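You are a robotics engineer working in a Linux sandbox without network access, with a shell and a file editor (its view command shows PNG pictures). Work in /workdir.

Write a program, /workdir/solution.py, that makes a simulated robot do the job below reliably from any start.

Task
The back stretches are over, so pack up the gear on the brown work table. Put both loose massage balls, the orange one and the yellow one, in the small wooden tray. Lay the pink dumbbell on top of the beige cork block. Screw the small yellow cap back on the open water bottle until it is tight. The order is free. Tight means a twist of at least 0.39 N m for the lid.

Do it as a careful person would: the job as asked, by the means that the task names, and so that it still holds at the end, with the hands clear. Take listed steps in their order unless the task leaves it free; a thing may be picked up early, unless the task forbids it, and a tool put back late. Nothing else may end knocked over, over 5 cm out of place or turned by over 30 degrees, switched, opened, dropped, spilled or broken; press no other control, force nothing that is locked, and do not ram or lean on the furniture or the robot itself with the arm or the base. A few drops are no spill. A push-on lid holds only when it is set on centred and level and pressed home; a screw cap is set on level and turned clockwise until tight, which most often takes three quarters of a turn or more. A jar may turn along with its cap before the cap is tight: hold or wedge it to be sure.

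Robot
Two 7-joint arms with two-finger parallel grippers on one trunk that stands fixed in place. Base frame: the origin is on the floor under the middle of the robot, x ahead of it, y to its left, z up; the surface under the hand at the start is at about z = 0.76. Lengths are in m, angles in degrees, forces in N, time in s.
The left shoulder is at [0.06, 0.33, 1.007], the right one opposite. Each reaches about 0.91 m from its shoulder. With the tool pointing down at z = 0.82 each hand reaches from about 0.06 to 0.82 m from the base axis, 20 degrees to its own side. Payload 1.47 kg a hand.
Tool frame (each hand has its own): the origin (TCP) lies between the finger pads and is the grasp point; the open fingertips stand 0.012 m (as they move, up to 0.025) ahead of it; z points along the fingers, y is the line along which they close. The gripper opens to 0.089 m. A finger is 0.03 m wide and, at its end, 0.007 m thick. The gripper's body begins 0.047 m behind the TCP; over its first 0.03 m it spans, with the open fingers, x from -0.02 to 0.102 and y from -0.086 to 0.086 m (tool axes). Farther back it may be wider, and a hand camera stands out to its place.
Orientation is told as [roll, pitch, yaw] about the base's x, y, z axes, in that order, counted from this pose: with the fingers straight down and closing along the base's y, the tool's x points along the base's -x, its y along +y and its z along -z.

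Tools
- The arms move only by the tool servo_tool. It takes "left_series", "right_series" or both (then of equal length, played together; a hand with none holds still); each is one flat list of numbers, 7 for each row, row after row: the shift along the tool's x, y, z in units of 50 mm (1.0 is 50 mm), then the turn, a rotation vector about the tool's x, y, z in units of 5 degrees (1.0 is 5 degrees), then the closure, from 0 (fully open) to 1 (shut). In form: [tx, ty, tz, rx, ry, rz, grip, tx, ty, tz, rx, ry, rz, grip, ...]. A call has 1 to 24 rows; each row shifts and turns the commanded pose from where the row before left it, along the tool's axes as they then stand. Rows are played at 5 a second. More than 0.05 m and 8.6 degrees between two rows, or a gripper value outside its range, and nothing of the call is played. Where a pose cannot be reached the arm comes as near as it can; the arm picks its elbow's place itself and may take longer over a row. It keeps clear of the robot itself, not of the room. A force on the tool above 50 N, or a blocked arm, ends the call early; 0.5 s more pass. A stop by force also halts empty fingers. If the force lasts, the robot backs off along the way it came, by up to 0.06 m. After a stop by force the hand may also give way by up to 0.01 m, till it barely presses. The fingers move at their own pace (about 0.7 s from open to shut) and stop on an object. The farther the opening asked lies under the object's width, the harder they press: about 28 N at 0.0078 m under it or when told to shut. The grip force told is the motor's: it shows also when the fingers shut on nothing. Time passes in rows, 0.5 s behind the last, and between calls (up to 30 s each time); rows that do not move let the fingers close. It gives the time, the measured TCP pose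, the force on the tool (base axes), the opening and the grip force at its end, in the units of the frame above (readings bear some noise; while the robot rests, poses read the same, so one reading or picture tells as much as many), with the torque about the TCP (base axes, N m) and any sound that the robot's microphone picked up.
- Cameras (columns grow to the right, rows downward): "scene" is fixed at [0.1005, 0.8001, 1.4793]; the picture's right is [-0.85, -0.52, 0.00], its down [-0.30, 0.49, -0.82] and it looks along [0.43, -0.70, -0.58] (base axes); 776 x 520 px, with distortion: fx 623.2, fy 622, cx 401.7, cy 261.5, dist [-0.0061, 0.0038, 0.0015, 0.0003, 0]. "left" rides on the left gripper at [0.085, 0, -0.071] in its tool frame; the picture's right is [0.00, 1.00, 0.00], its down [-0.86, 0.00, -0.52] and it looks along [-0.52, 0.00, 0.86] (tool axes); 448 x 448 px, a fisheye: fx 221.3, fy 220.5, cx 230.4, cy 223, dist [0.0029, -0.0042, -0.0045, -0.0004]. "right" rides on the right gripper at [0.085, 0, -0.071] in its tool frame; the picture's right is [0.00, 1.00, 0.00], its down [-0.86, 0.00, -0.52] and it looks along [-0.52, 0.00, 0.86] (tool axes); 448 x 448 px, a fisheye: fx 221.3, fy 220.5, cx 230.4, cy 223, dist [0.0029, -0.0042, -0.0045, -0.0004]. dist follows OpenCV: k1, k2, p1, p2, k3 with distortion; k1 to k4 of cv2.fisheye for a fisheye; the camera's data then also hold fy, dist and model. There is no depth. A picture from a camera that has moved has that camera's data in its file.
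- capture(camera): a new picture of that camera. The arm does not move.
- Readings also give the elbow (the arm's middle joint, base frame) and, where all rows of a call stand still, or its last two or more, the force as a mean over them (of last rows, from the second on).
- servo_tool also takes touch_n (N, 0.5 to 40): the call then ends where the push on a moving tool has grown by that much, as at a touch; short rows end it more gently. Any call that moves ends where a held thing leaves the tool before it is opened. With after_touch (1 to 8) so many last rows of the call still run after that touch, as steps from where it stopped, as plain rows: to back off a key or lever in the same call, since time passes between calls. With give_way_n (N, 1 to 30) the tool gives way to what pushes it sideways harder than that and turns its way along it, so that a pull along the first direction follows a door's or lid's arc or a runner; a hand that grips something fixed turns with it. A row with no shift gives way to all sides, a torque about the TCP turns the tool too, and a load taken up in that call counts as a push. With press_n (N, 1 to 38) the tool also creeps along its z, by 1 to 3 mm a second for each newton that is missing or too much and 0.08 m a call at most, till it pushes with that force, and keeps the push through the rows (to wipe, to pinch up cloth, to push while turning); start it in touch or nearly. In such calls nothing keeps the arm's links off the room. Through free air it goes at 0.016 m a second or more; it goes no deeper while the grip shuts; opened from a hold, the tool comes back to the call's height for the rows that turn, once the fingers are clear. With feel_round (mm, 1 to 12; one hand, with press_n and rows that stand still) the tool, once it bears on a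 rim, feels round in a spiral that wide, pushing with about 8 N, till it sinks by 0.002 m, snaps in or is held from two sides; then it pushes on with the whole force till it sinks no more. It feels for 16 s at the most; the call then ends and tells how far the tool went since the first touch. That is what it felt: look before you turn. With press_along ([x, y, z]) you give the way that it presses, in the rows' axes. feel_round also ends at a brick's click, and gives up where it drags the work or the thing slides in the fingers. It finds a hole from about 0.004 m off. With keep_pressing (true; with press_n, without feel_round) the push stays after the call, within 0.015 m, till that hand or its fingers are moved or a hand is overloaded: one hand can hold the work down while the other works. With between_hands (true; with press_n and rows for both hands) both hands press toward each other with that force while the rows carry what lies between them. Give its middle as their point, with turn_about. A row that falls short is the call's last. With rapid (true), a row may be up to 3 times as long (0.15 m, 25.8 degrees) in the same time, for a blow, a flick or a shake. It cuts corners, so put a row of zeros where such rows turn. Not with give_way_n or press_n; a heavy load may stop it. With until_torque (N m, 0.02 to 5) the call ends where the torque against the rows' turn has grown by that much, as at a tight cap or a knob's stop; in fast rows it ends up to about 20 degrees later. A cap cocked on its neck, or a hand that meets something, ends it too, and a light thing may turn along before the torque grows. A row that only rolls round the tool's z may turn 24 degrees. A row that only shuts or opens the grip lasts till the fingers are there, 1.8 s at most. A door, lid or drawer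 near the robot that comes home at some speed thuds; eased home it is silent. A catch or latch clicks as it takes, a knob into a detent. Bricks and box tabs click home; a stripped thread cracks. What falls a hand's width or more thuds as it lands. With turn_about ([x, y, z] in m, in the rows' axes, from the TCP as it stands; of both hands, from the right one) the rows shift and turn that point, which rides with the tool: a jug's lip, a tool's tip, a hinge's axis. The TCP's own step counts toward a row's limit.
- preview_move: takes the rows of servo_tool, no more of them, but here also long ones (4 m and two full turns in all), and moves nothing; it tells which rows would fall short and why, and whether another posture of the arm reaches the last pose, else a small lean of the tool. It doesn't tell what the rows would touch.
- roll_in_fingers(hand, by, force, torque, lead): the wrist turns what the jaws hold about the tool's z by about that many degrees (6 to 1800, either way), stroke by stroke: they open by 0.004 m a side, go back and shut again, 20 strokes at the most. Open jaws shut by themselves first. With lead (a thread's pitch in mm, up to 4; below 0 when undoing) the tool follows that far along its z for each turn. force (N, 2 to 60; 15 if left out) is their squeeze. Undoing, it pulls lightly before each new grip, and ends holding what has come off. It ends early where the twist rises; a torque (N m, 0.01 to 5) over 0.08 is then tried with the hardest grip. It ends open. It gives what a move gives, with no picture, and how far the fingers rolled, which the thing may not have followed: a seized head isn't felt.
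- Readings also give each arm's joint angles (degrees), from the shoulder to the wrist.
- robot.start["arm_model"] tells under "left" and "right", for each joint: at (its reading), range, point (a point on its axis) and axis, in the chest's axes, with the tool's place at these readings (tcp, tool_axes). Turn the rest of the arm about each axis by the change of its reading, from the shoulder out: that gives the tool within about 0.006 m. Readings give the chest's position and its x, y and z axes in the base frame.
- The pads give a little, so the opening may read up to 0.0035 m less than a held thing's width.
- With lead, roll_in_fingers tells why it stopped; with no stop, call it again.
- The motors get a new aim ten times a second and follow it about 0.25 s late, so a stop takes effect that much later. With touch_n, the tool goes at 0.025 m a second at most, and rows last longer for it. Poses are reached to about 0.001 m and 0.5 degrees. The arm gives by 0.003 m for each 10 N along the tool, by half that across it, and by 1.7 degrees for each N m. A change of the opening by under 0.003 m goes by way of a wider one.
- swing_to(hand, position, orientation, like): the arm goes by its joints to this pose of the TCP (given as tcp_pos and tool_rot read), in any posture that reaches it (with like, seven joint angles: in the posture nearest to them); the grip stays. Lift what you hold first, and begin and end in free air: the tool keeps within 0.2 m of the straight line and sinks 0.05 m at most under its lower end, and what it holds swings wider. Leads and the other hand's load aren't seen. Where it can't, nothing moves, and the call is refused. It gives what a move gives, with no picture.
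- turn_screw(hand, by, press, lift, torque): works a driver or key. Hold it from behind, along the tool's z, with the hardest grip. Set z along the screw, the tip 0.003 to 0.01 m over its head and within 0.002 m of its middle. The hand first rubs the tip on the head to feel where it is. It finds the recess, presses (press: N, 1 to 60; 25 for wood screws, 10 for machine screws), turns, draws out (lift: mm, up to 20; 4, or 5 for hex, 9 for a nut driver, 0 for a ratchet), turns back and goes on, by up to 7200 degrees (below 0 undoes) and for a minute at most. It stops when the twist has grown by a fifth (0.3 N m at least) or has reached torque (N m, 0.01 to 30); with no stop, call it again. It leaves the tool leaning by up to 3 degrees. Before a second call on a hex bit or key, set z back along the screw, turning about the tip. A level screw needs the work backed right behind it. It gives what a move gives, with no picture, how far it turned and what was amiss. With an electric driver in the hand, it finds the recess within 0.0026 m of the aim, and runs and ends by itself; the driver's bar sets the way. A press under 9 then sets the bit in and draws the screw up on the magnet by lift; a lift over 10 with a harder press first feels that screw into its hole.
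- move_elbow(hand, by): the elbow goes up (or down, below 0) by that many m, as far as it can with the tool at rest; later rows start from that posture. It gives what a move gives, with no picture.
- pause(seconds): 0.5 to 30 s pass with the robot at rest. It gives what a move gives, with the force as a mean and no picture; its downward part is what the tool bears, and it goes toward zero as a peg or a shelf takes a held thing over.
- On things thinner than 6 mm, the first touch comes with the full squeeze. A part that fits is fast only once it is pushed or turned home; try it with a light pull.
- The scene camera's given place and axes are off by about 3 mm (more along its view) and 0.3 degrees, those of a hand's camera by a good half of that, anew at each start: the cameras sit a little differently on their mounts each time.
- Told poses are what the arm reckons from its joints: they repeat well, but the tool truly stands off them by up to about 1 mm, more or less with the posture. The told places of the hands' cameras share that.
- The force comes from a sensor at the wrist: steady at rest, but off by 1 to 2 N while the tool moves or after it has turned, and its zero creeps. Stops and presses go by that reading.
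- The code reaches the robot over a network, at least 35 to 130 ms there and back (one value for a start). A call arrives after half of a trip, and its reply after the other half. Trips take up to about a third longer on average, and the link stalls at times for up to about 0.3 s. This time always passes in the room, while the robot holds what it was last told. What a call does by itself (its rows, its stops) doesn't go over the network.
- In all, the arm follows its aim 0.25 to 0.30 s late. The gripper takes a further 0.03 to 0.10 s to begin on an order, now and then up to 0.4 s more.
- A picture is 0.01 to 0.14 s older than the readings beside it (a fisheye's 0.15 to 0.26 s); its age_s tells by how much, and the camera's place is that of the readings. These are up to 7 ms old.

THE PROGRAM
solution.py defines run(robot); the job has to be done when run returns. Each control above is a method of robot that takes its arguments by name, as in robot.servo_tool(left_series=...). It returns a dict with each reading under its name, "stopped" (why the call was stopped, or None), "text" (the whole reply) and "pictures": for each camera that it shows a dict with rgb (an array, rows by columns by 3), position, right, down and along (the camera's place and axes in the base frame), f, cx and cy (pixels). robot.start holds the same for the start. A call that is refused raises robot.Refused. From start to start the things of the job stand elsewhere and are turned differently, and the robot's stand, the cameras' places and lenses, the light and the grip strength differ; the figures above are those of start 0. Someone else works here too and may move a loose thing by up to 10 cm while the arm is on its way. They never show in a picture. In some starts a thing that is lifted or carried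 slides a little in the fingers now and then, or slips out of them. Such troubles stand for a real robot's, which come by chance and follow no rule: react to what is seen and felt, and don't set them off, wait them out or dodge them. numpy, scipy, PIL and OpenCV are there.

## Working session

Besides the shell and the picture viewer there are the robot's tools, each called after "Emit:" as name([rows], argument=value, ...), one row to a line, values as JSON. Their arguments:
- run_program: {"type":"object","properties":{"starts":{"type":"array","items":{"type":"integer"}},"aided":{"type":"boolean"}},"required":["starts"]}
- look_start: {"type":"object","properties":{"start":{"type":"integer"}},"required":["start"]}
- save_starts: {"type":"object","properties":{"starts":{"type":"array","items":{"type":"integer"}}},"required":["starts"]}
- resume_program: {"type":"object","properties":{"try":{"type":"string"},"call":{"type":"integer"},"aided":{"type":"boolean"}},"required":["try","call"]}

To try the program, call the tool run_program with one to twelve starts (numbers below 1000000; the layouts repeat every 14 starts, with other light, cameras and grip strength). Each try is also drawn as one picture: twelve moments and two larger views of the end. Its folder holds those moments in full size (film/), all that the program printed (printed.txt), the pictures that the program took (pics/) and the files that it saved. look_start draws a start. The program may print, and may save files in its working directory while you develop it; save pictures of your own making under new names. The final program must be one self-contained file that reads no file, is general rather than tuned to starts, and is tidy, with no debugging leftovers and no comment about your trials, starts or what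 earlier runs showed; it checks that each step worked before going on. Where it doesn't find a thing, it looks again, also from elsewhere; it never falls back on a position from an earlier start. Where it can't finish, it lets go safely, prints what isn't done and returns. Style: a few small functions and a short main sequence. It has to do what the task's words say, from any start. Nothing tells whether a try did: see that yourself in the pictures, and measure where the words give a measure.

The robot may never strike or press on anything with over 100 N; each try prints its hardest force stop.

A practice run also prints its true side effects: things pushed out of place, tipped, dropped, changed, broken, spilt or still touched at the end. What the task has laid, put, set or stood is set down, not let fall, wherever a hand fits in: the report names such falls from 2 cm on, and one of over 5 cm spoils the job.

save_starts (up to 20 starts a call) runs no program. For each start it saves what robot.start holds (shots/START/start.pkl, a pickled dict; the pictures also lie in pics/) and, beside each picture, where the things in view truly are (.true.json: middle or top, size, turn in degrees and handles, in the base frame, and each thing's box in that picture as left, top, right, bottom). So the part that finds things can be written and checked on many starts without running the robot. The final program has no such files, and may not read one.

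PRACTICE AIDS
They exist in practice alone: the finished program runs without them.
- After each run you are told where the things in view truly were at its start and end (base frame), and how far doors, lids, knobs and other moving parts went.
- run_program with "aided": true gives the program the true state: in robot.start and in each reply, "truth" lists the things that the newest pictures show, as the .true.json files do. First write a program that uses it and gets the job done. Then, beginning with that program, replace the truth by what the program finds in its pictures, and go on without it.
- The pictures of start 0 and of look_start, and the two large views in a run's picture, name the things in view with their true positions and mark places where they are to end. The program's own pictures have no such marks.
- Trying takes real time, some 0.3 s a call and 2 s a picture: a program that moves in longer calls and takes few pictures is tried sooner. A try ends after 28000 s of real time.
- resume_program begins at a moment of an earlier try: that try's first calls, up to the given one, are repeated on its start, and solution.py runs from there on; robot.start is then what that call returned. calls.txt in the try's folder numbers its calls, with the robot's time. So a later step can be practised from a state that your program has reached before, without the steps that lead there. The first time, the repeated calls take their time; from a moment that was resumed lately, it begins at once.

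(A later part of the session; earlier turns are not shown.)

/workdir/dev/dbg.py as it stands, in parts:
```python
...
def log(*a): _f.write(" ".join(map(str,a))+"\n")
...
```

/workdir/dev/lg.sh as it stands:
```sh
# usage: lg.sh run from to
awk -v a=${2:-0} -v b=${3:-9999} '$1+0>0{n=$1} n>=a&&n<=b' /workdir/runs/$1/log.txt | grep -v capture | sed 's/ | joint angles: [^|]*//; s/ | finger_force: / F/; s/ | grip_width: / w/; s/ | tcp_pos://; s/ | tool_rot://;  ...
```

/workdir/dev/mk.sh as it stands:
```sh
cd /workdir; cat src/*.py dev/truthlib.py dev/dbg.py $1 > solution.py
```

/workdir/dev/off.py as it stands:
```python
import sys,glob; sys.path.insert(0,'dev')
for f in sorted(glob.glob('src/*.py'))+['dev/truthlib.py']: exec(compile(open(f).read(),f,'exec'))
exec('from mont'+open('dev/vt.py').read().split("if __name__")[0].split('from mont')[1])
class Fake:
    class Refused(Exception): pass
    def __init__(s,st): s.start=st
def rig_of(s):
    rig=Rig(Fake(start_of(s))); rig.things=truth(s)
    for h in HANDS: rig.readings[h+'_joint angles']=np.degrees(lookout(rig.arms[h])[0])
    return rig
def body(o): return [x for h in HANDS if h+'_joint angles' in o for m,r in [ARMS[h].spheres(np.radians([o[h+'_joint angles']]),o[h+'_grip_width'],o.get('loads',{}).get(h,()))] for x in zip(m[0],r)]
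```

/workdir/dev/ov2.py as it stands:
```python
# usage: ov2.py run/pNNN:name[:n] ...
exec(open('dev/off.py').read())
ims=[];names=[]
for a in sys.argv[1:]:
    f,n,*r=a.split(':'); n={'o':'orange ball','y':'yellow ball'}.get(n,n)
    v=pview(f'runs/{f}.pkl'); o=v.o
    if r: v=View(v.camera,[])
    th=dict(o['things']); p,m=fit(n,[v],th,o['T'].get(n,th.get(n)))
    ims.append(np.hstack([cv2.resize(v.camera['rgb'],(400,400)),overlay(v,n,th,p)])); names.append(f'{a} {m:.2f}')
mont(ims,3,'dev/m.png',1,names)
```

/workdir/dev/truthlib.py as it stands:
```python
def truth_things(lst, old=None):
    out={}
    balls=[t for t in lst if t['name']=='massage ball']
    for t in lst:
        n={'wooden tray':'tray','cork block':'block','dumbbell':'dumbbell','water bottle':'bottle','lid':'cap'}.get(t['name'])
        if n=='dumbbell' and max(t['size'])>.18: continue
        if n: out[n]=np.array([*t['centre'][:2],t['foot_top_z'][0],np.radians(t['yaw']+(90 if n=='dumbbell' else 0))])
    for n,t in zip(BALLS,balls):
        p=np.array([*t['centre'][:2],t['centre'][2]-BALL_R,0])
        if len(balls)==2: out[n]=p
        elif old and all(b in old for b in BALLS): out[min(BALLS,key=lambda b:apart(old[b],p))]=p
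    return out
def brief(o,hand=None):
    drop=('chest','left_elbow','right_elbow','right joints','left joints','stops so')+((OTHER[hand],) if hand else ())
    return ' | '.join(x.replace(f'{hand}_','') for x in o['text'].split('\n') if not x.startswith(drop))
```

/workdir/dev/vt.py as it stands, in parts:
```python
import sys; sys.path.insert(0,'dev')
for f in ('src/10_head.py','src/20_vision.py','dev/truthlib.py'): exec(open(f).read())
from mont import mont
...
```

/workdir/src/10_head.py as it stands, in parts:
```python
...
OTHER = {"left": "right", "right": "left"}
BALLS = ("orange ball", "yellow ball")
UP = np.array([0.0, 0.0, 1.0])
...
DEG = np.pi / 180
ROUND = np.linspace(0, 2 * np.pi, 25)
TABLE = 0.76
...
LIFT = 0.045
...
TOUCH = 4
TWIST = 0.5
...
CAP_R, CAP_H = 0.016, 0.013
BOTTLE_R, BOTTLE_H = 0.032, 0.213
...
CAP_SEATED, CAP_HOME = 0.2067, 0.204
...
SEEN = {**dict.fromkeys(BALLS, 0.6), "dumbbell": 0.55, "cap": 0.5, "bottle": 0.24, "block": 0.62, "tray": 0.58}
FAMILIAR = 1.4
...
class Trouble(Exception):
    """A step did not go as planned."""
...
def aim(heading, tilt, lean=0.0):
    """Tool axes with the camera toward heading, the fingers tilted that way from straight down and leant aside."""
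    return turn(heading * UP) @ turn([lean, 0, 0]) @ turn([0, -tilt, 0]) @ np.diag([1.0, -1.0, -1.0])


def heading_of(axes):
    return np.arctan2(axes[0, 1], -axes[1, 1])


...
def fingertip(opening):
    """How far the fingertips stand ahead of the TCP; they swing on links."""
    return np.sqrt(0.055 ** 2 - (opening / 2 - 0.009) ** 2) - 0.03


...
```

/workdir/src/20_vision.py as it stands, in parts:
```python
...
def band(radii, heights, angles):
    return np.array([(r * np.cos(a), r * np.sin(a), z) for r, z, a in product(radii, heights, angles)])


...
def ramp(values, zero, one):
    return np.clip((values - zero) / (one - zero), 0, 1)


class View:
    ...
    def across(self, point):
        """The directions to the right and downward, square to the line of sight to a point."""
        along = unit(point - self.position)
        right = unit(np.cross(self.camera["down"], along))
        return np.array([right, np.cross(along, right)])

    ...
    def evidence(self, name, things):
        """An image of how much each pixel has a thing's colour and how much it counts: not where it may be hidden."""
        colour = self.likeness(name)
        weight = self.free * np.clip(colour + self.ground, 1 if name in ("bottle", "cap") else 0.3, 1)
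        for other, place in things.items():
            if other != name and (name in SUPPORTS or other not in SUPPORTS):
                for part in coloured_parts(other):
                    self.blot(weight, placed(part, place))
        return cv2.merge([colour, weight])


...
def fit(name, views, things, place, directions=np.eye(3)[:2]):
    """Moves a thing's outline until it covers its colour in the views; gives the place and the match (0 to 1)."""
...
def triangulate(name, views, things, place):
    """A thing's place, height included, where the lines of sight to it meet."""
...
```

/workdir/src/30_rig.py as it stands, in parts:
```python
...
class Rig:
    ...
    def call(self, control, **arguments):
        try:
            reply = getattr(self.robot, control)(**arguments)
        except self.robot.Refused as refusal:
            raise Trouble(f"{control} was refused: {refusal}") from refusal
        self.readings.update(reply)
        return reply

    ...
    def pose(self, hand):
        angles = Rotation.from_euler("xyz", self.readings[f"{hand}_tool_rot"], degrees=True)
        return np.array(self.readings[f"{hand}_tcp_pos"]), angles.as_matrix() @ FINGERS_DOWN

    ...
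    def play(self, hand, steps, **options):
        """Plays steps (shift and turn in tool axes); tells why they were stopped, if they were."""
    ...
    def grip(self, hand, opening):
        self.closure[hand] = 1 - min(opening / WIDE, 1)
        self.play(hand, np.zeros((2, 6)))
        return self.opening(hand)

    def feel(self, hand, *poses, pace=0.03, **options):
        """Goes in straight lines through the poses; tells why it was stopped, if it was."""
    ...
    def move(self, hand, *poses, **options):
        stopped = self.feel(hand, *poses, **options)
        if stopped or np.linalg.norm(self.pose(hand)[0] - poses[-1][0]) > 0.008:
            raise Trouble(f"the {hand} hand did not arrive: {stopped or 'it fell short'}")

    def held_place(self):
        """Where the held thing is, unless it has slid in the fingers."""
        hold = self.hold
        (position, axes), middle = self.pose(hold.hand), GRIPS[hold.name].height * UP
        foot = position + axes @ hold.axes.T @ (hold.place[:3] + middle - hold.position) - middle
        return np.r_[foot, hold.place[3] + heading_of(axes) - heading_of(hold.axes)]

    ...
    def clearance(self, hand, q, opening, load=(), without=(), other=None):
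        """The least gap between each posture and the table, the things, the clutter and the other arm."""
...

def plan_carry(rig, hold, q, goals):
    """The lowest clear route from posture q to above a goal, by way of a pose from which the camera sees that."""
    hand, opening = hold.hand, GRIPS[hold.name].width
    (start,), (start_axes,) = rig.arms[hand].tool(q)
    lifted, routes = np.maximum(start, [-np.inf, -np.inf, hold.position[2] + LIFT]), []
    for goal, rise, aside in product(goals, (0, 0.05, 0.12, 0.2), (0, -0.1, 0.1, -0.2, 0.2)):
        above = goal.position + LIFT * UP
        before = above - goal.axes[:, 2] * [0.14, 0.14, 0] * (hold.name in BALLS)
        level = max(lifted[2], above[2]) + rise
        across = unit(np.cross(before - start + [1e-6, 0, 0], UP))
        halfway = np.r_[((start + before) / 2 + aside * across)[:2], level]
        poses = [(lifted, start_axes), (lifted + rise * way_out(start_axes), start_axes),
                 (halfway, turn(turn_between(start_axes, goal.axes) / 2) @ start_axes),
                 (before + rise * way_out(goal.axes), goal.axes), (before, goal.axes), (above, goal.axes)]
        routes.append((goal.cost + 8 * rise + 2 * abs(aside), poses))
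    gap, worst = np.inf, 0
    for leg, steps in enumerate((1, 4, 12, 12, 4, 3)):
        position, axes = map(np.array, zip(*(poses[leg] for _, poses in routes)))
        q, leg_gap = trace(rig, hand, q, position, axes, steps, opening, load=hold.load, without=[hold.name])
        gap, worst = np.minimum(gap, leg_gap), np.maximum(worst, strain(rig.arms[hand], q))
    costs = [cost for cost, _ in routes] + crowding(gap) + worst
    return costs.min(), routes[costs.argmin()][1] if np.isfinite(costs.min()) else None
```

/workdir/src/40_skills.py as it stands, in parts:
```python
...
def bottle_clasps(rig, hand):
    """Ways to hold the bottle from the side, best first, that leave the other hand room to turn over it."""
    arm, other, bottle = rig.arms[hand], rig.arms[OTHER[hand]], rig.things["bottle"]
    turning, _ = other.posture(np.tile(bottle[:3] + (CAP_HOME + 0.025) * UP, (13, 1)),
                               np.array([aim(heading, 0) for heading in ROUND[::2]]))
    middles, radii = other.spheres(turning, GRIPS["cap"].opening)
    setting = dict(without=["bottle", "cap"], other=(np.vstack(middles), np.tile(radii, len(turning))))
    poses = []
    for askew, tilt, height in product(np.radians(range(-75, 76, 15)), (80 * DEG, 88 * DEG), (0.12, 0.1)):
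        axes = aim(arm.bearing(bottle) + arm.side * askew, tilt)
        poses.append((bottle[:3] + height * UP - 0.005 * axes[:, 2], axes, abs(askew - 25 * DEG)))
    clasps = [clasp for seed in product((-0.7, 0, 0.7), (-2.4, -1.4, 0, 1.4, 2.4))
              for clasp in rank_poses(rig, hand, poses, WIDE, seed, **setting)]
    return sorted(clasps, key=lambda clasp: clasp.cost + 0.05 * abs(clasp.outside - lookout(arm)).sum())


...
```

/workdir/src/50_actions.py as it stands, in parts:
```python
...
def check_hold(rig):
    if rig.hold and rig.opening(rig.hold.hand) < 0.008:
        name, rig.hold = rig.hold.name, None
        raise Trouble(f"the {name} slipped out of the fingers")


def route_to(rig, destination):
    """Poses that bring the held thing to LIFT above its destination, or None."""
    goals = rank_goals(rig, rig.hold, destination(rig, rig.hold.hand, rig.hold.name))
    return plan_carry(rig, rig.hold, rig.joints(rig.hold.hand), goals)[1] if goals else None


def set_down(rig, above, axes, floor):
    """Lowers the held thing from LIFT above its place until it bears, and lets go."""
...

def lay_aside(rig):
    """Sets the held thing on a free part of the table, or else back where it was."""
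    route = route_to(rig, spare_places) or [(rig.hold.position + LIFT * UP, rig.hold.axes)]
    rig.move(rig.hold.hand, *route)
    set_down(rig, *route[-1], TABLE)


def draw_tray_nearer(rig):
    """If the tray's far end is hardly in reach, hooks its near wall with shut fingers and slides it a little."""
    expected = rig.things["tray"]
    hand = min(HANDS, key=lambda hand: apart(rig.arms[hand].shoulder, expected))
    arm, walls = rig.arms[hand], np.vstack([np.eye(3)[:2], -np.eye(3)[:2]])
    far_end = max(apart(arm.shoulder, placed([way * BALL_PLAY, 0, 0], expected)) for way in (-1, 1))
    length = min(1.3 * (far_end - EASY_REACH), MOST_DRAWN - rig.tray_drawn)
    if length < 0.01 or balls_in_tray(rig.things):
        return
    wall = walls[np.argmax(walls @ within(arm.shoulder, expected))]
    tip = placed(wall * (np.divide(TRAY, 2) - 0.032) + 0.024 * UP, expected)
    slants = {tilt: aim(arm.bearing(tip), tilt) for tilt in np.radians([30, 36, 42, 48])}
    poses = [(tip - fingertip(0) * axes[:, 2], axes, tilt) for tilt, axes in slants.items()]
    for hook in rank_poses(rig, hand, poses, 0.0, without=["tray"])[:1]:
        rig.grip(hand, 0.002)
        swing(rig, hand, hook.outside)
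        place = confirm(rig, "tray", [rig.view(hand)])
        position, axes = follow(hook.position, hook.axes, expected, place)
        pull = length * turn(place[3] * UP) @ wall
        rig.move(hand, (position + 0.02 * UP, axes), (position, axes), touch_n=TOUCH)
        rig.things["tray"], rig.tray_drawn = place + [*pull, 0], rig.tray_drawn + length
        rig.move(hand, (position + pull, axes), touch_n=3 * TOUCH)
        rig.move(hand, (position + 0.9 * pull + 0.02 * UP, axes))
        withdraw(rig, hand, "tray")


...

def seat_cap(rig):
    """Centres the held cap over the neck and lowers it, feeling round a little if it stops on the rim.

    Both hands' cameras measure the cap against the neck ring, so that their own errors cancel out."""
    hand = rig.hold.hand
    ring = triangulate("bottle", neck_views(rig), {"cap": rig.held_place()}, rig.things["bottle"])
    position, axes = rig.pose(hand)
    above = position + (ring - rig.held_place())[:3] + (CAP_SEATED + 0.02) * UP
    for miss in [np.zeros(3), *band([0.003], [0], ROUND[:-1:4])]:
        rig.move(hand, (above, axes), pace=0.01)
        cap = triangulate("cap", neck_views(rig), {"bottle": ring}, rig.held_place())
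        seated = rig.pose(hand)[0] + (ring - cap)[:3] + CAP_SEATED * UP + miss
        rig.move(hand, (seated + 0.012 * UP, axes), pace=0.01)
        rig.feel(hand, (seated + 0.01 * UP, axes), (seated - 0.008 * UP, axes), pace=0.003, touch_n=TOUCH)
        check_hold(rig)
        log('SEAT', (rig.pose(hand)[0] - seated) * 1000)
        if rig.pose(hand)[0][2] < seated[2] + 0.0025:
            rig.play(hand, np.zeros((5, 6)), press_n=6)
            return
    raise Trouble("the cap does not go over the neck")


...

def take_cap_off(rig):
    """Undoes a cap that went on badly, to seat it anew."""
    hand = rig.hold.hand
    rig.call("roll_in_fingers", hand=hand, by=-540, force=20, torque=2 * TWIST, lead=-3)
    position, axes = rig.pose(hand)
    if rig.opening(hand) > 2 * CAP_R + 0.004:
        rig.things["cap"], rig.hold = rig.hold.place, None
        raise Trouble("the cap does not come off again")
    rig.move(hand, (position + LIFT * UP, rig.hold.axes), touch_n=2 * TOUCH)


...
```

View /workdir/runs/014_start1/film.png

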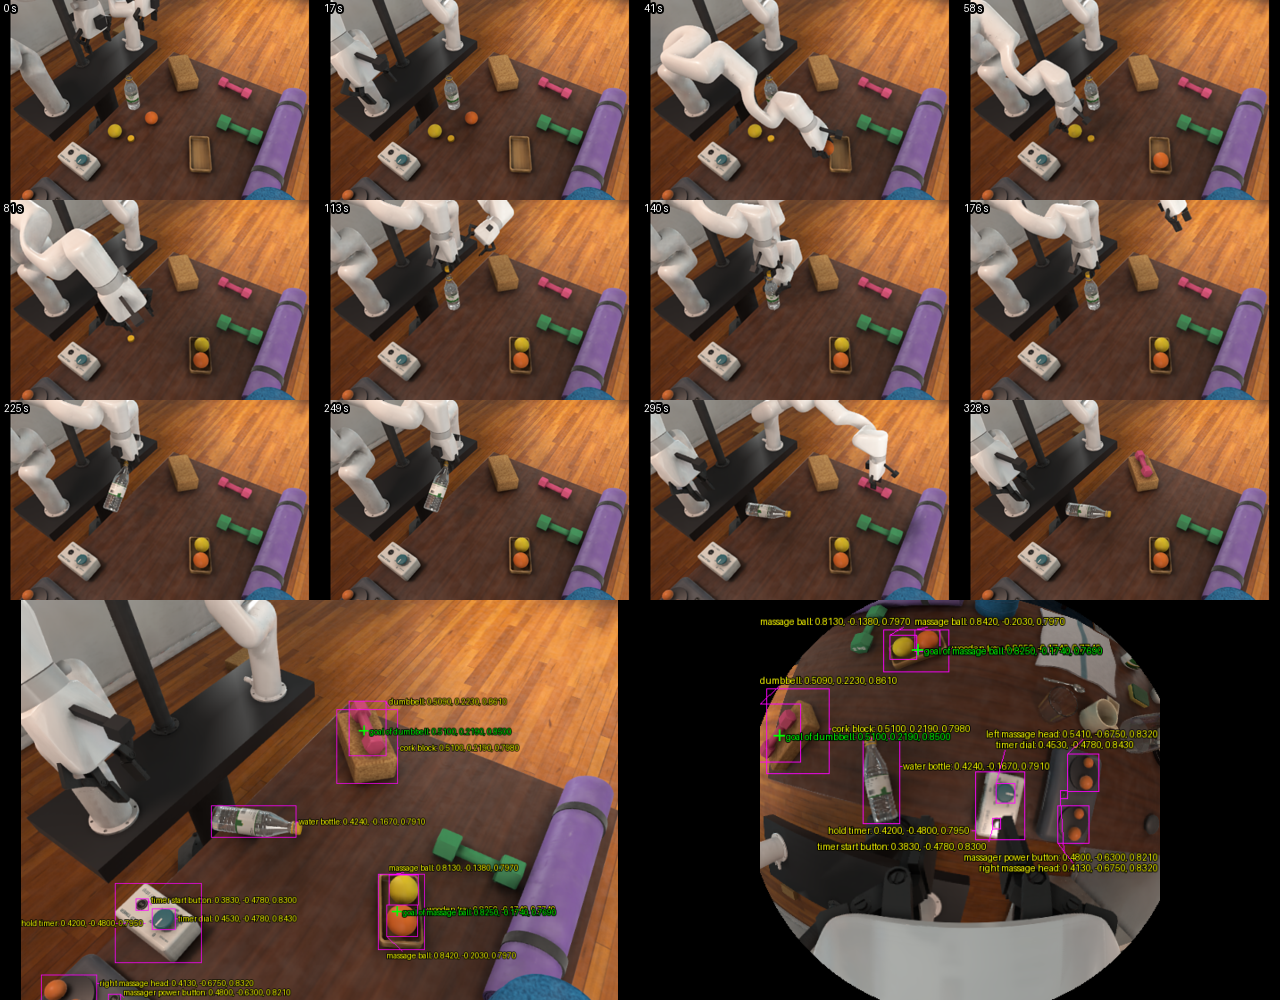

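```bash
cd /workdir; python3 dev/ov2.py 014_start1/p083:cap:n 014_start1/p085:cap:n 014_start1/p080:bottle:n; sed -n '103,135p;155,182p' runs/014_start11/log.txt | grep -v 'FIND' | sed 's/| mean force: [^]]*\]//; s/; the commanded pose.*//; s/ | wrist_torque: [^]]*\]//; s/tcp_pos://; s/tool_rot://; s/joint angles://; s/finger_force://; s/, /,/g'| cut -c1-330; sed -n '210,215p' runs/014_start11/log.txt | cut -c1-150
```

```text
  FIT cap [ 0.5873 -0.3437  0.9988 -1.4207] 0.48 err [-0.7 -0.7 10.8] -0.0
  FIT cap [ 0.5881 -0.3479  0.9871 -1.4207] 0.74 err [ 0.1 -4.9 -0.9] -0.0
  FIT cap [ 0.5881 -0.3479  0.9871 -1.4207] 0.74 err [ 0.1 -4.9 -0.9] -0.0
99 servo_tool right {} 4 time: 158.9 |  [0.5896,-0.3324,0.9991] |  [-0.4,0.5,98.2] | ft_force: [-1.7,-5.1,15.7] | grip_width: 0.0313 |  28.5 |  [8.6,10.3,-9.6,99.3,1.3,70.1,80.6]
PRINT Looking again,since the right hand did not arrive: it fell short.
101 servo_tool left {} 2 time: 162.9 |  [0.5901,-0.341,0.8796] |  [-4.5,87.9,93.7] | ft_force: [-1.6,-1.8,1.5]  | grip_width: 0.0887 |  0.1 |  [43.9,68.9,1.5,54.0,122.5,45.9,-136.1]
102 servo_tool left {} 4 time: 164.3 |  [0.5798,-0.2682,0.8826] |  [7.6,88.0,105.8] | ft_force: [-1.5,-2.0,0.9] | grip_width: 0.0887 |  0.1 |  [37.1,55.0,3.5,78.5,123.9,54.5,-144.7]
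103 swing_to left {} 0 time: 167.3 |  [0.6057,0.0503,1.1104] |  [21.0,60.0,124.2] | ft_force: [-2.0,-1.6,1.5] | grip_width: 0.0887 |  0.0 |  [10.2,8.5,0.9,102.7,68.7,61.9,-88.7]
104 swing_to left {} 0 time: 169.5 |  [0.4197,0.3998,1.1599] |  [0.1,26.0,168.5] | ft_force: [-1.3,-1.3,1.4] | grip_width: 0.0887 |  0.1 |  [-18.5,-38.5,0.0,127.3,13.6,68.9,-32.4]
106 capture right
107 swing_to left {} 0 time: 173.6 |  [0.6795,0.22,1.1605] |  [-0.3,40.1,179.9] | ft_force: [-0.9,-1.5,1.7] | grip_width: 0.0887 |  0.1 |  [8.1,2.2,4.0,99.7,-12.9,39.4,19.2]
109 capture left
110 swing_to left {} 0 time: 176.8 |  [0.4192,0.4007,1.16] |  [-0.1,26.0,168.5] | ft_force: [-1.3,-2.3,1.7] | grip_width: 0.0887 |  0.0 |  [-18.6,-38.5,0.1,127.3,13.5,68.8,-32.4]
112 capture left
114 capture scene
115 servo_tool right {} 14 time: 188.8 |  [0.5196,-0.2219,0.821] |  [0.0,-0.8,-164.9] | ft_force: [0.0,0.0,0.1] | grip_width: 0.0313 |  28.2 |  [9.5,13.4,3.8,126.3,-1.3,41.2,-0.9]
PRINT Looking again,since the right hand did not arrive: it fell short.
118 capture right
119 swing_to left {} 0 time: 193.9 |  [0.68,0.22,1.1599] |  [0.0,40.0,-179.7] | ft_force: [-1.3,-1.6,1.6] | grip_width: 0.0887 |  0.0 |  [7.3,2.3,4.7,99.5,-12.6,39.5,19.2]
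121 capture left
122 swing_to left {} 0 time: 197.4 |  [0.4199,0.4003,1.1599] |  [-0.1,25.7,168.5] | ft_force: [-1.4,-1.5,1.7] | grip_width: 0.0887 |  0.0 |  [-18.6,-38.3,0.2,127.1,13.4,69.1,-32.2]
124 capture left
126 capture scene
  FIT bottle [ 0.5927 -0.3353  0.7607  0.    ] 0.54 err [1.7 1.7 0.7] -0.0
144 servo_tool right {} 3 time: 231.0 |  [0.5921,-0.3351,1.0154] |  [0.5,0.1,-81.3] | ft_force: [0.3,-0.1,-0.1] | grip_width: 0.0313 |  27.8 |  [-2.4,10.3,2.0,96.5,-0.2,72.8,-99.1]
146 capture left
148 capture right
  FIT cap [ 0.5906 -0.3309  0.9995  1.7226] 0.13 err [-2.4  3.1 16.5] -0.0
  FIT cap [ 0.5833 -0.3302  1.0045  1.7226] 0.08 err [-9.7  3.8 21.5] -0.0
PRINT Looking again,since the cap is not to be seen from both hands.
150 servo_tool left {} 2 time: 236.8 |  [0.5897,-0.3295,0.8805] |  [4.0,87.8,102.9] | ft_force: [-1.6,-2.0,1.7]  | grip_width: 0.0887 |  0.0 |  [43.2,65.8,1.4,59.2,124.3,47.1,-138.2]
151 servo_tool left {} 4 time: 238.2 |  [0.5795,-0.2609,0.883] |  [1.7,87.9,100.4] | ft_force: [-1.7,-2.1,1.9] | grip_width: 0.0887 |  0.1 |  [37.3,53.6,2.6,80.8,125.0,55.2,-145.5]
152 swing_to left {} 0 time: 240.4 |  [0.6017,0.0537,1.1091] |  [22.4,60.1,126.0] | ft_force: [-2.1,-1.5,1.6] | grip_width: 0.0887 |  0.0 |  [10.3,7.5,0.5,104.2,69.5,62.0,-89.0]
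153 swing_to left {} 0 time: 243.2 |  [0.4208,0.3999,1.1602] |  [-0.1,25.7,168.5] | ft_force: [-1.7,-1.5,1.7] | grip_width: 0.0887 |  0.0 |  [-18.8,-38.2,0.4,127.0,13.5,69.0,-32.3]
155 capture right
156 swing_to left {} 0 time: 247.3 |  [0.6796,0.2209,1.16] |  [0.1,40.0,179.9] | ft_force: [-0.9,-1.9,1.8] | grip_width: 0.0887 |  0.0 |  [7.2,2.2,4.7,99.8,-12.0,39.2,18.3]
158 capture left
159 swing_to left {} 0 time: 251.4 |  [0.4199,0.3996,1.16] |  [-0.1,25.9,168.6] | ft_force: [-1.5,-1.3,1.8] | grip_width: 0.0887 |  0.0 |  [-18.7,-38.5,0.3,127.3,13.5,68.9,-32.2]
161 capture left
163 capture scene
164 servo_tool right {} 12 time: 260.1 |  [0.5816,-0.2995,0.9941] |  [4.0,0.3,-107.1] | ft_force: [0.0,-0.1,-0.2] | grip_width: 0.0313 |  27.5 |  [1.7,6.2,2.2,105.9,-1.5,64.1,-68.4] | stopped in row 6 (right hand): the force on the tool passed its limit at 50 N (the readings are from after the stop)
PRINT Looking again,since the right hand did not arrive: stopped in row 6 (right hand): the force on the tool passed its limit at 50 N (the readings are from after the stop)
166 swing_to left {} 0 time: 262.8 |  [0.4198,0.3995,1.1599] |  [-0.1,25.9,168.6] | ft_force: [-1.3,-1.9,1.6] | grip_width: 0.0887 |  0.1 |  [-18.6,-38.5,0.3,127.3,13.5,68.8,-32.2]
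168 capture right
169 swing_to left {} 0 time: 266.1 |  [0.6798,0.219,1.1597] |  [0.0,40.1,-179.9] | ft_force: [-1.1,-1.9,2.1] | grip_width: 0.0887 |  0.0 |  [7.5,2.2,4.6,99.8,-12.7,39.2,19.2]
194 servo_tool left {} 2 time: 302.9 | tcp_pos: [0.6859, -0.075, 0.7904] | tool_rot: [-0.2, 11.6, 142.4] | ft_force: [0.8, -0.8, 0.0] | mean force: [0
195 servo_tool left {} 16 time: 307.0 | tcp_pos: [0.5229, 0.0985, 0.9098] | tool_rot: [0.0, 11.8, 170.2] | ft_force: [0.1, -0.3, -9.7] | wrist_torque:
197 capture left
  FIT block [0.5248 0.0977 0.76   2.9557] 0.43 err [ 1.8 -0.3  0. ] 0.3
PRINT Looking again, since the block is not where it was.
199 swing_to right {} 0 time: 311.0 | tcp_pos: [0.4204, -0.3999, 1.1598] | tool_rot: [-0.1, 25.6, -168.7] | ft_force: [0.1, -0.4, -0.3] | wrist_torque
```

View /workdir/dev/m.png

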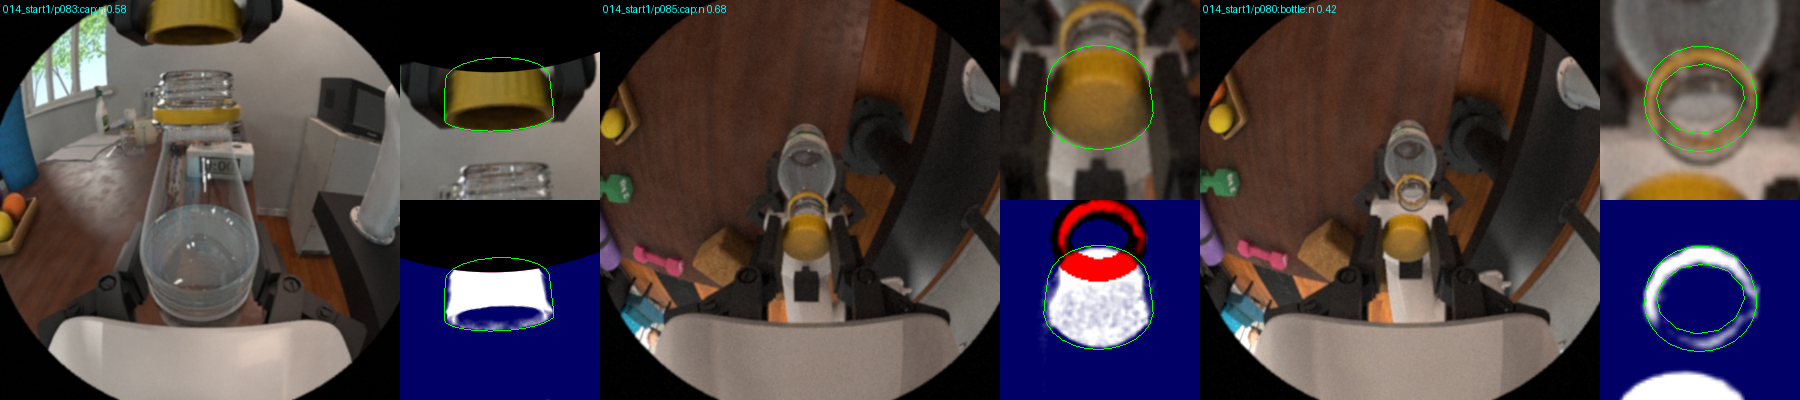

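```bash
cd /workdir; python3 - <<'E'
p='src/50_actions.py'; s=open(p).read()
a=s.index('def seat_cap'); b=s.index('def take_cap_off')
s=s[:a]+'''def aim_cap(rig):
    """Brings the held cap close over the neck; gives the TCP position at which it will sit on it.

    Both hands' cameras measure the cap against the neck ring, so that their own errors cancel out."""
    hand, top = rig.hold.hand, rig.view(rig.hold.hand, mask_robot=False)
    (high, axes), cap = rig.pose(hand), rig.held_place()
    rig.feel(hand, (high + (rig.things["bottle"] - cap)[:3] + (BOTTLE_H + 0.007) * UP, axes), touch_n=TOUCH)
    low, side = rig.pose(hand)[0], rig.view(OTHER[hand], mask_robot=False)
    rig.things["bottle"] = triangulate("bottle", [top, side], {"cap": cap}, rig.things["bottle"])
    top.position = top.position + low - high  # this camera rides with the cap
    cap = triangulate("cap", [top, side], {}, rig.held_place())
    return low + (rig.things["bottle"] - cap)[:3] + CAP_SEATED * UP


def cap_height(rig, holder, expected):
    """How high the cap sits over the bottle's foot, as the hand that holds the bottle sees it."""
    view, bottle = rig.view(holder, mask_robot=False), rig.things["bottle"]
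    guess = bottle + [0, 0, expected, 0]
    cap, match = fit("cap", [view], {"bottle": bottle}, guess, view.across(guess[:3]))
    log('HEIGHT', cap[2] - bottle[2])
    return cap[2] - bottle[2] if match * FAMILIAR > SEEN["cap"] else np.inf


def seat_cap(rig):
    """Lowers the held cap onto the neck, and tries a little to each side if it stops on the rim."""
    hand = rig.hold.hand
    above, axes = rig.pose(hand)
    for aside in [np.zeros(3), *band([0.003], [0], ROUND[:-1:4])]:
        seated = aim_cap(rig) + aside
        rig.feel(hand, (seated + 0.013 * UP, axes), touch_n=TOUCH)
        rig.feel(hand, (seated + 0.01 * UP, axes), (seated - 0.008 * UP, axes), pace=0.003, touch_n=TOUCH)
        check_hold(rig)
        log('SEAT', (rig.pose(hand)[0] - seated) * 1000)
        rig.play(hand, np.zeros((5, 6)), press_n=6)
        if cap_height(rig, OTHER[hand], CAP_SEATED + 0.003) < CAP_SEATED + 0.002:
            return
        rig.move(hand, (above, axes), pace=0.01)
    raise Trouble("the cap does not go over the neck")


def tighten_cap(rig):
    """Lets the seated cap settle, takes it upright and turns it until the twist is reached and it is seen home."""
    hand = rig.hold.hand
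    rig.things["cap"], rig.hold = np.r_[rig.held_place()[:2], TABLE + CAP_HOME, 0], None
    rig.grip(hand, 2 * CAP_R + 0.014)
    position = rig.things["cap"][:3] + (fingertip(2 * CAP_R) + 0.005) * UP
    rig.move(hand, (position, aim(heading_of(rig.pose(hand)[1]), 0)))
    for _ in range(3):
        reply = rig.call("roll_in_fingers", hand=hand, by=360, force=20, torque=TWIST, lead=3)
        if "rose to the torque" in reply["text"]:
            break
    else:
        raise Trouble("the cap does not get tight")
    if cap_height(rig, OTHER[hand], CAP_HOME) > CAP_HOME + 0.002:
        raise Trouble("the cap is stuck before it is home")
    rig.cap_tight = True


'''+s[b:]
a=s.index('def lay_aside'); b=s.index('def draw_tray')
s=s[:a]+'''def lay_aside(rig):
    """Sets the held thing on a free part of the table, or else down right where it is."""
    position, axes = rig.pose(rig.hold.hand)
    route = route_to(rig, spare_places)
    if route:
        rig.move(rig.hold.hand, *route)
    else:
        rig.move(rig.hold.hand, (position + (TABLE + LIFT - rig.held_place()[2]) * UP, axes), touch_n=TOUCH)
    set_down(rig, *rig.pose(rig.hold.hand), TABLE)


'''+s[b:]
open(p,'w').write(s)
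p='src/30_rig.py'; s=open(p).read()
s=s.replace('''    lifted, routes = np.maximum(start, [-np.inf, -np.inf, hold.position[2] + LIFT]), []''','''    lifted, routes = start + LIFT * UP * (rig.clearance(hand, q, opening, hold.load)[0] < 0.01), []''')
open(p,'w').write(s)
p='src/40_skills.py'; s=open(p).read()
s=s.replace("(80 * DEG, 88 * DEG), (0.12, 0.1)):","(88 * DEG, 92 * DEG), (0.125,)):")
open(p,'w').write(s)
p='src/20_vision.py'; s=open(p).read()
s=s.replace('''        weight = self.free * np.clip(colour + self.ground, 1 if name in ("bottle", "cap") else 0.3, 1)''','''        least = ramp(self.value, 0.5, 0.9) if name in ("bottle", "cap") else 0.3
        weight = self.free * np.clip(colour + self.ground * (name != "cap"), least, 1)''')
open(p,'w').write(s)
E
grep capture runs/014_start11/log.txt | sed -n '20,28p' | tr '\n' ' '; grep -B1 'FIT block' runs/014_start1/log.txt | cut -c1-100
python3 dev/ov2.py 014_start1/p083:cap:n 014_start11/p197:block 014_start11/p146:cap:n 006_start0/p029:cap:n 006_start0/p036:cap:n  2>&1 | tail -1; python3 dev/ov2.py 014_start1/p083:cap:n 014_start11/p197:block 014_start11/p146:cap:n
```

```text
86 capture right 91 capture left 93 capture right 96 capture left 98 capture right 106 capture right 109 capture left 112 capture left 114 capture scene 213 capture left
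  FIT block [0.5121 0.2237 0.76   2.3657] 0.61 err [2.1 4.7 0. ] 0.5
--
  FIT dumbbell [ 0.5115  0.226   0.836  -0.7753] 0.85 err [2.5 3.  0. ] -0.4
  FIT block [0.5126 0.2234 0.76   2.365 ] 0.75 err [2.6 4.4 0. ] 0.5
KeyError: 'things'
```

View /workdir/dev/m.png

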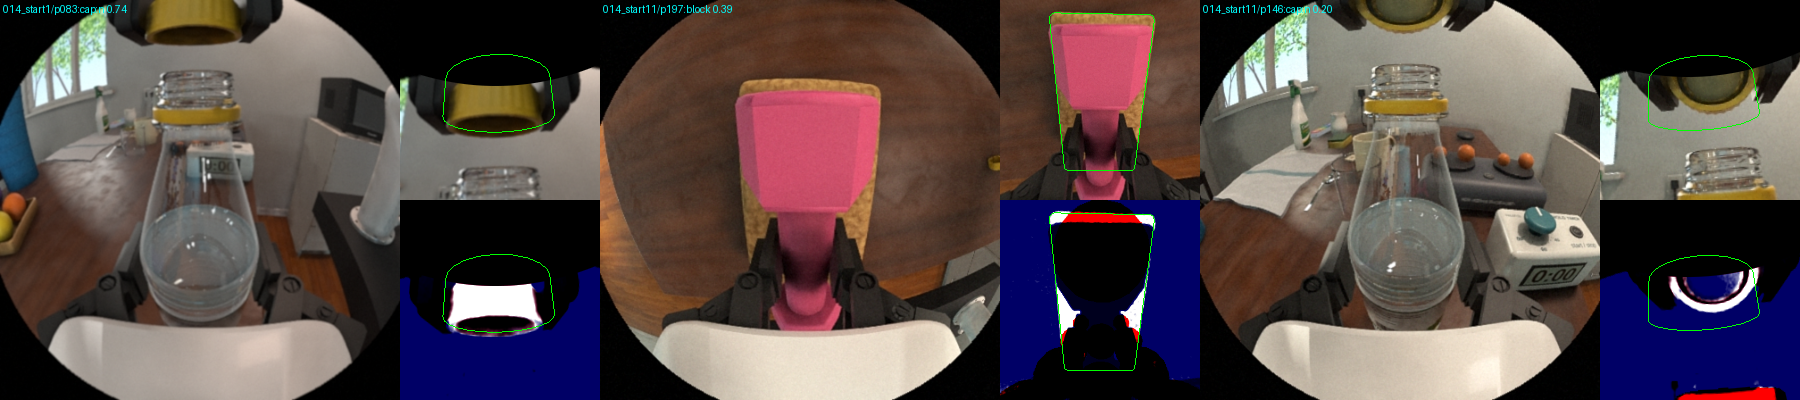

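```bash
cd /workdir; python3 - <<'E'
p='src/30_rig.py'; s=open(p).read()
s=s.replace('''        before = above - goal.axes[:, 2] * [0.14, 0.14, 0] * (hold.name in BALLS)
''','''        before = above + vantage(hold.name, goal.axes, start - above)
''')
s=s.replace('''def plan_carry(''','''def vantage(name, axes, whence):
    """The level step away from a goal after which the hand and its load no longer hide it from the camera."""
    if name == "dumbbell":
        return np.copysign(0.09, axes[:2, 1] @ whence[:2]) * axes[:, 1] * [1, 1, 0]
    return -0.14 * (name in BALLS) * axes[:, 2] * [1, 1, 0]


def plan_carry(''')
open(p,'w').write(s)
E
sh dev/mk.sh
```

```text
(no output)
```

Emit:
run_program(starts=[1,11,9], aided=true)

```text
start 1: the program ran to its end; ended at 213 s after 131 calls; force stops 0; side effects: none; picture: runs/015_start1/film.png
truly, at the start (base frame, m): massage ball middle [0.543, -0.137, 0.791], turned 10.0 degrees; wooden tray middle [0.822, -0.168, 0.774], turned -60.0 degrees; massage ball middle [0.444, -0.289, 0.791], turned 7.0 degrees; dumbbell middle [0.806, 0.277, 0.785], turned -94.0 degrees; cork block middle [0.51, 0.219, 0.798], turned -45.0 degrees; water bottle middle [0.406, -0.105, 0.866], turned 35.0 degrees; lid middle [0.52, -0.27, 0.766], turned -90.0 degrees
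truly, at the end (base frame, m): massage ball middle [0.842, -0.202, 0.797], turned 10.0 degrees; wooden tray middle [0.825, -0.174, 0.774], turned -61.0 degrees; massage ball middle [0.813, -0.137, 0.797], turned -53.0 degrees; dumbbell middle [0.509, 0.223, 0.861], turned -134.0 degrees; cork block middle [0.51, 0.219, 0.798], turned -45.0 degrees; water bottle middle [0.406, -0.105, 0.866], turned 34.0 degrees; timer dial middle [0.453, -0.478, 0.843], turned to 0.0 degrees (shut 0.0, open 240.0); timer start button middle [0.383, -0.478, 0.83], slid to -0.0 (shut 0.0, open 0.002); lid middle [0.406, -0.105, 0.97], turned 87.0 degrees; hold timer middle [0.42, -0.48, 0.795], turned 180.0 degrees; massager power button middle [0.48, -0.63, 0.821], slid to -0.0 (shut 0.0, open 0.002); right massage head middle [0.413, -0.675, 0.832], turned to 0.0 degrees (shut 0.0, open 360.0); left massage head middle [0.541, -0.675, 0.832], turned to -0.0 degrees (shut 0.0, open 360.0)
truly, parts that move: timer dial turns from 0 (shut) to 240 (open) degrees: 0 at the start, 0 to 0 on the way, 0 at the end; timer start button slides from 0 (shut) to 2 (open) mm: -0 at the start, -0 to -0 on the way, -0 at the end; massager power button slides from 0 (shut) to 2 (open) mm: -0 at the start, -0 to -0 on the way, -0 at the end; right massage head turns from 0 (shut) to 360 (open) degrees: 0 at the start, 0 to 0 on the way, 0 at the end; left massage head turns from 0 (shut) to 360 (open) degrees: -0 at the start, -0 to -0 on the way, -0 at the end
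The gear is packed up.

start 11: the program ran to its end; ended at 553 s after 416 calls; force stops 0; side effects: none; picture: runs/015_start11/film.png
truly, at the start (base frame, m): massage ball middle [0.517, -0.077, 0.791], turned -166.0 degrees; wooden tray middle [0.898, -0.049, 0.774], turned 161.0 degrees; massage ball middle [0.495, -0.291, 0.791], turned -96.0 degrees; dumbbell middle [0.684, -0.073, 0.785], turned -127.0 degrees; cork block middle [0.523, 0.098, 0.798], turned 169.0 degrees; water bottle middle [0.591, -0.341, 0.866], turned 46.0 degrees; timer start button middle [0.383, -0.428, 0.83], slid to -0.0 (shut 0.0, open 0.002); timer dial middle [0.453, -0.428, 0.843], turned to 0.0 degrees (shut 0.0, open 240.0); lid middle [0.52, -0.22, 0.766], turned -90.0 degrees
truly, at the end (base frame, m): massage ball middle [0.891, -0.053, 0.797], turned 162.0 degrees; wooden tray middle [0.864, -0.04, 0.774], turned 160.0 degrees; massage ball middle [0.83, -0.019, 0.797], turned -128.0 degrees; dumbbell middle [0.522, 0.099, 0.861], turned -101.0 degrees; cork block middle [0.523, 0.098, 0.798], turned 169.0 degrees; water bottle middle [0.592, -0.342, 0.866], turned 47.0 degrees; timer dial middle [0.453, -0.428, 0.843], turned to 0.0 degrees (shut 0.0, open 240.0); timer start button middle [0.383, -0.428, 0.83], slid to -0.0 (shut 0.0, open 0.002); hold timer middle [0.42, -0.43, 0.795], turned -180.0 degrees; massager power button middle [0.48, -0.58, 0.821], slid to -0.0 (shut 0.0, open 0.002); right massage head middle [0.413, -0.625, 0.832], turned to 0.0 degrees (shut 0.0, open 360.0); left massage head middle [0.541, -0.625, 0.832], turned to -0.0 degrees (shut 0.0, open 360.0); back massager middle [0.48, -0.62, 0.79], turned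 180.0 degrees
truly, parts that move: timer start button slides from 0 (shut) to 2 (open) mm: -0 at the start, -0 to -0 on the way, -0 at the end; timer dial turns from 0 (shut) to 240 (open) degrees: 0 at the start, 0 to 0 on the way, 0 at the end; left massage head turns from 0 (shut) to 360 (open) degrees: -0 at the start, -0 to -0 on the way, -0 at the end; massager power button slides from 0 (shut) to 2 (open) mm: -0 at the start, -0 to -0 on the way, -0 at the end; right massage head turns from 0 (shut) to 360 (open) degrees: 0 at the start, 0 to 0 on the way, 0 at the end
Looking again, since the cap does not go over the neck.
Looking again, since the cap does not go over the neck.
Looking again, since the cap is not to be seen from both hands.
Not done: cap.

start 9: the program ran to its end; ended at 360 s after 236 calls; force stops 0; side effects: none; picture: runs/015_start9/film.png
truly, at the start (base frame, m): massage ball middle [0.438, 0.016, 0.791], turned 27.0 degrees; wooden tray middle [0.853, -0.168, 0.774], turned 164.0 degrees; massage ball middle [0.695, -0.024, 0.791], turned -105.0 degrees; dumbbell middle [0.616, 0.121, 0.785], turned -15.0 degrees; cork block middle [0.394, 0.304, 0.798], turned 96.0 degrees; water bottle middle [0.451, -0.16, 0.866], turned 99.0 degrees; timer start button middle [0.383, -0.378, 0.83], slid to -0.0 (shut 0.0, open 0.002); timer dial middle [0.453, -0.378, 0.843], turned to 0.0 degrees (shut 0.0, open 240.0); hold timer middle [0.42, -0.38, 0.795], turned 180.0 degrees; lid middle [0.52, -0.17, 0.766], turned -90.0 degrees
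truly, at the end (base frame, m): massage ball middle [0.449, 0.02, 0.791], turned 33.0 degrees; wooden tray middle [0.853, -0.168, 0.774], turned 164.0 degrees; massage ball middle [0.66, -0.1, 0.791], turned -111.0 degrees; dumbbell middle [0.392, 0.305, 0.861], turned 7.0 degrees; cork block middle [0.394, 0.304, 0.798], turned 96.0 degrees; water bottle middle [0.451, -0.16, 0.866], turned 99.0 degrees; timer dial middle [0.453, -0.378, 0.843], turned to 0.0 degrees (shut 0.0, open 240.0); timer start button middle [0.383, -0.378, 0.83], slid to -0.0 (shut 0.0, open 0.002); hold timer middle [0.42, -0.38, 0.795], turned 180.0 degrees; massager power button middle [0.48, -0.53, 0.821], slid to -0.0 (shut 0.0, open 0.002); right massage head middle [0.413, -0.575, 0.832], turned to 0.0 degrees (shut 0.0, open 360.0); left massage head middle [0.541, -0.575, 0.832], turned to -0.0 degrees (shut 0.0, open 360.0); back massager middle [0.48, -0.57, 0.79], turned 180.0 degrees
truly, parts that move: timer start button slides from 0 (shut) to 2 (open) mm: -0 at the start, -0 to -0 on the way, -0 at the end; timer dial turns from 0 (shut) to 240 (open) degrees: 0 at the start, 0 to 0 on the way, 0 at the end; massager power button slides from 0 (shut) to 2 (open) mm: -0 at the start, -0 to -0 on the way, -0 at the end; right massage head turns from 0 (shut) to 360 (open) degrees: 0 at the start, 0 to 0 on the way, 0 at the end; left massage head turns from 0 (shut) to 360 (open) degrees: -0 at the start, -0 to -0 on the way, -0 at the end
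Looking again, since no hand can get at the cap.
Looking again, since no hand can get at the cap.
Looking again, since no hand can get at the cap.
Looking again, since the left hand did not arrive: stopped in row 13 (left hand): the held thing left the tool; the commanded pose is now the measured one.
Not done: orange ball, yellow ball, cap.
```

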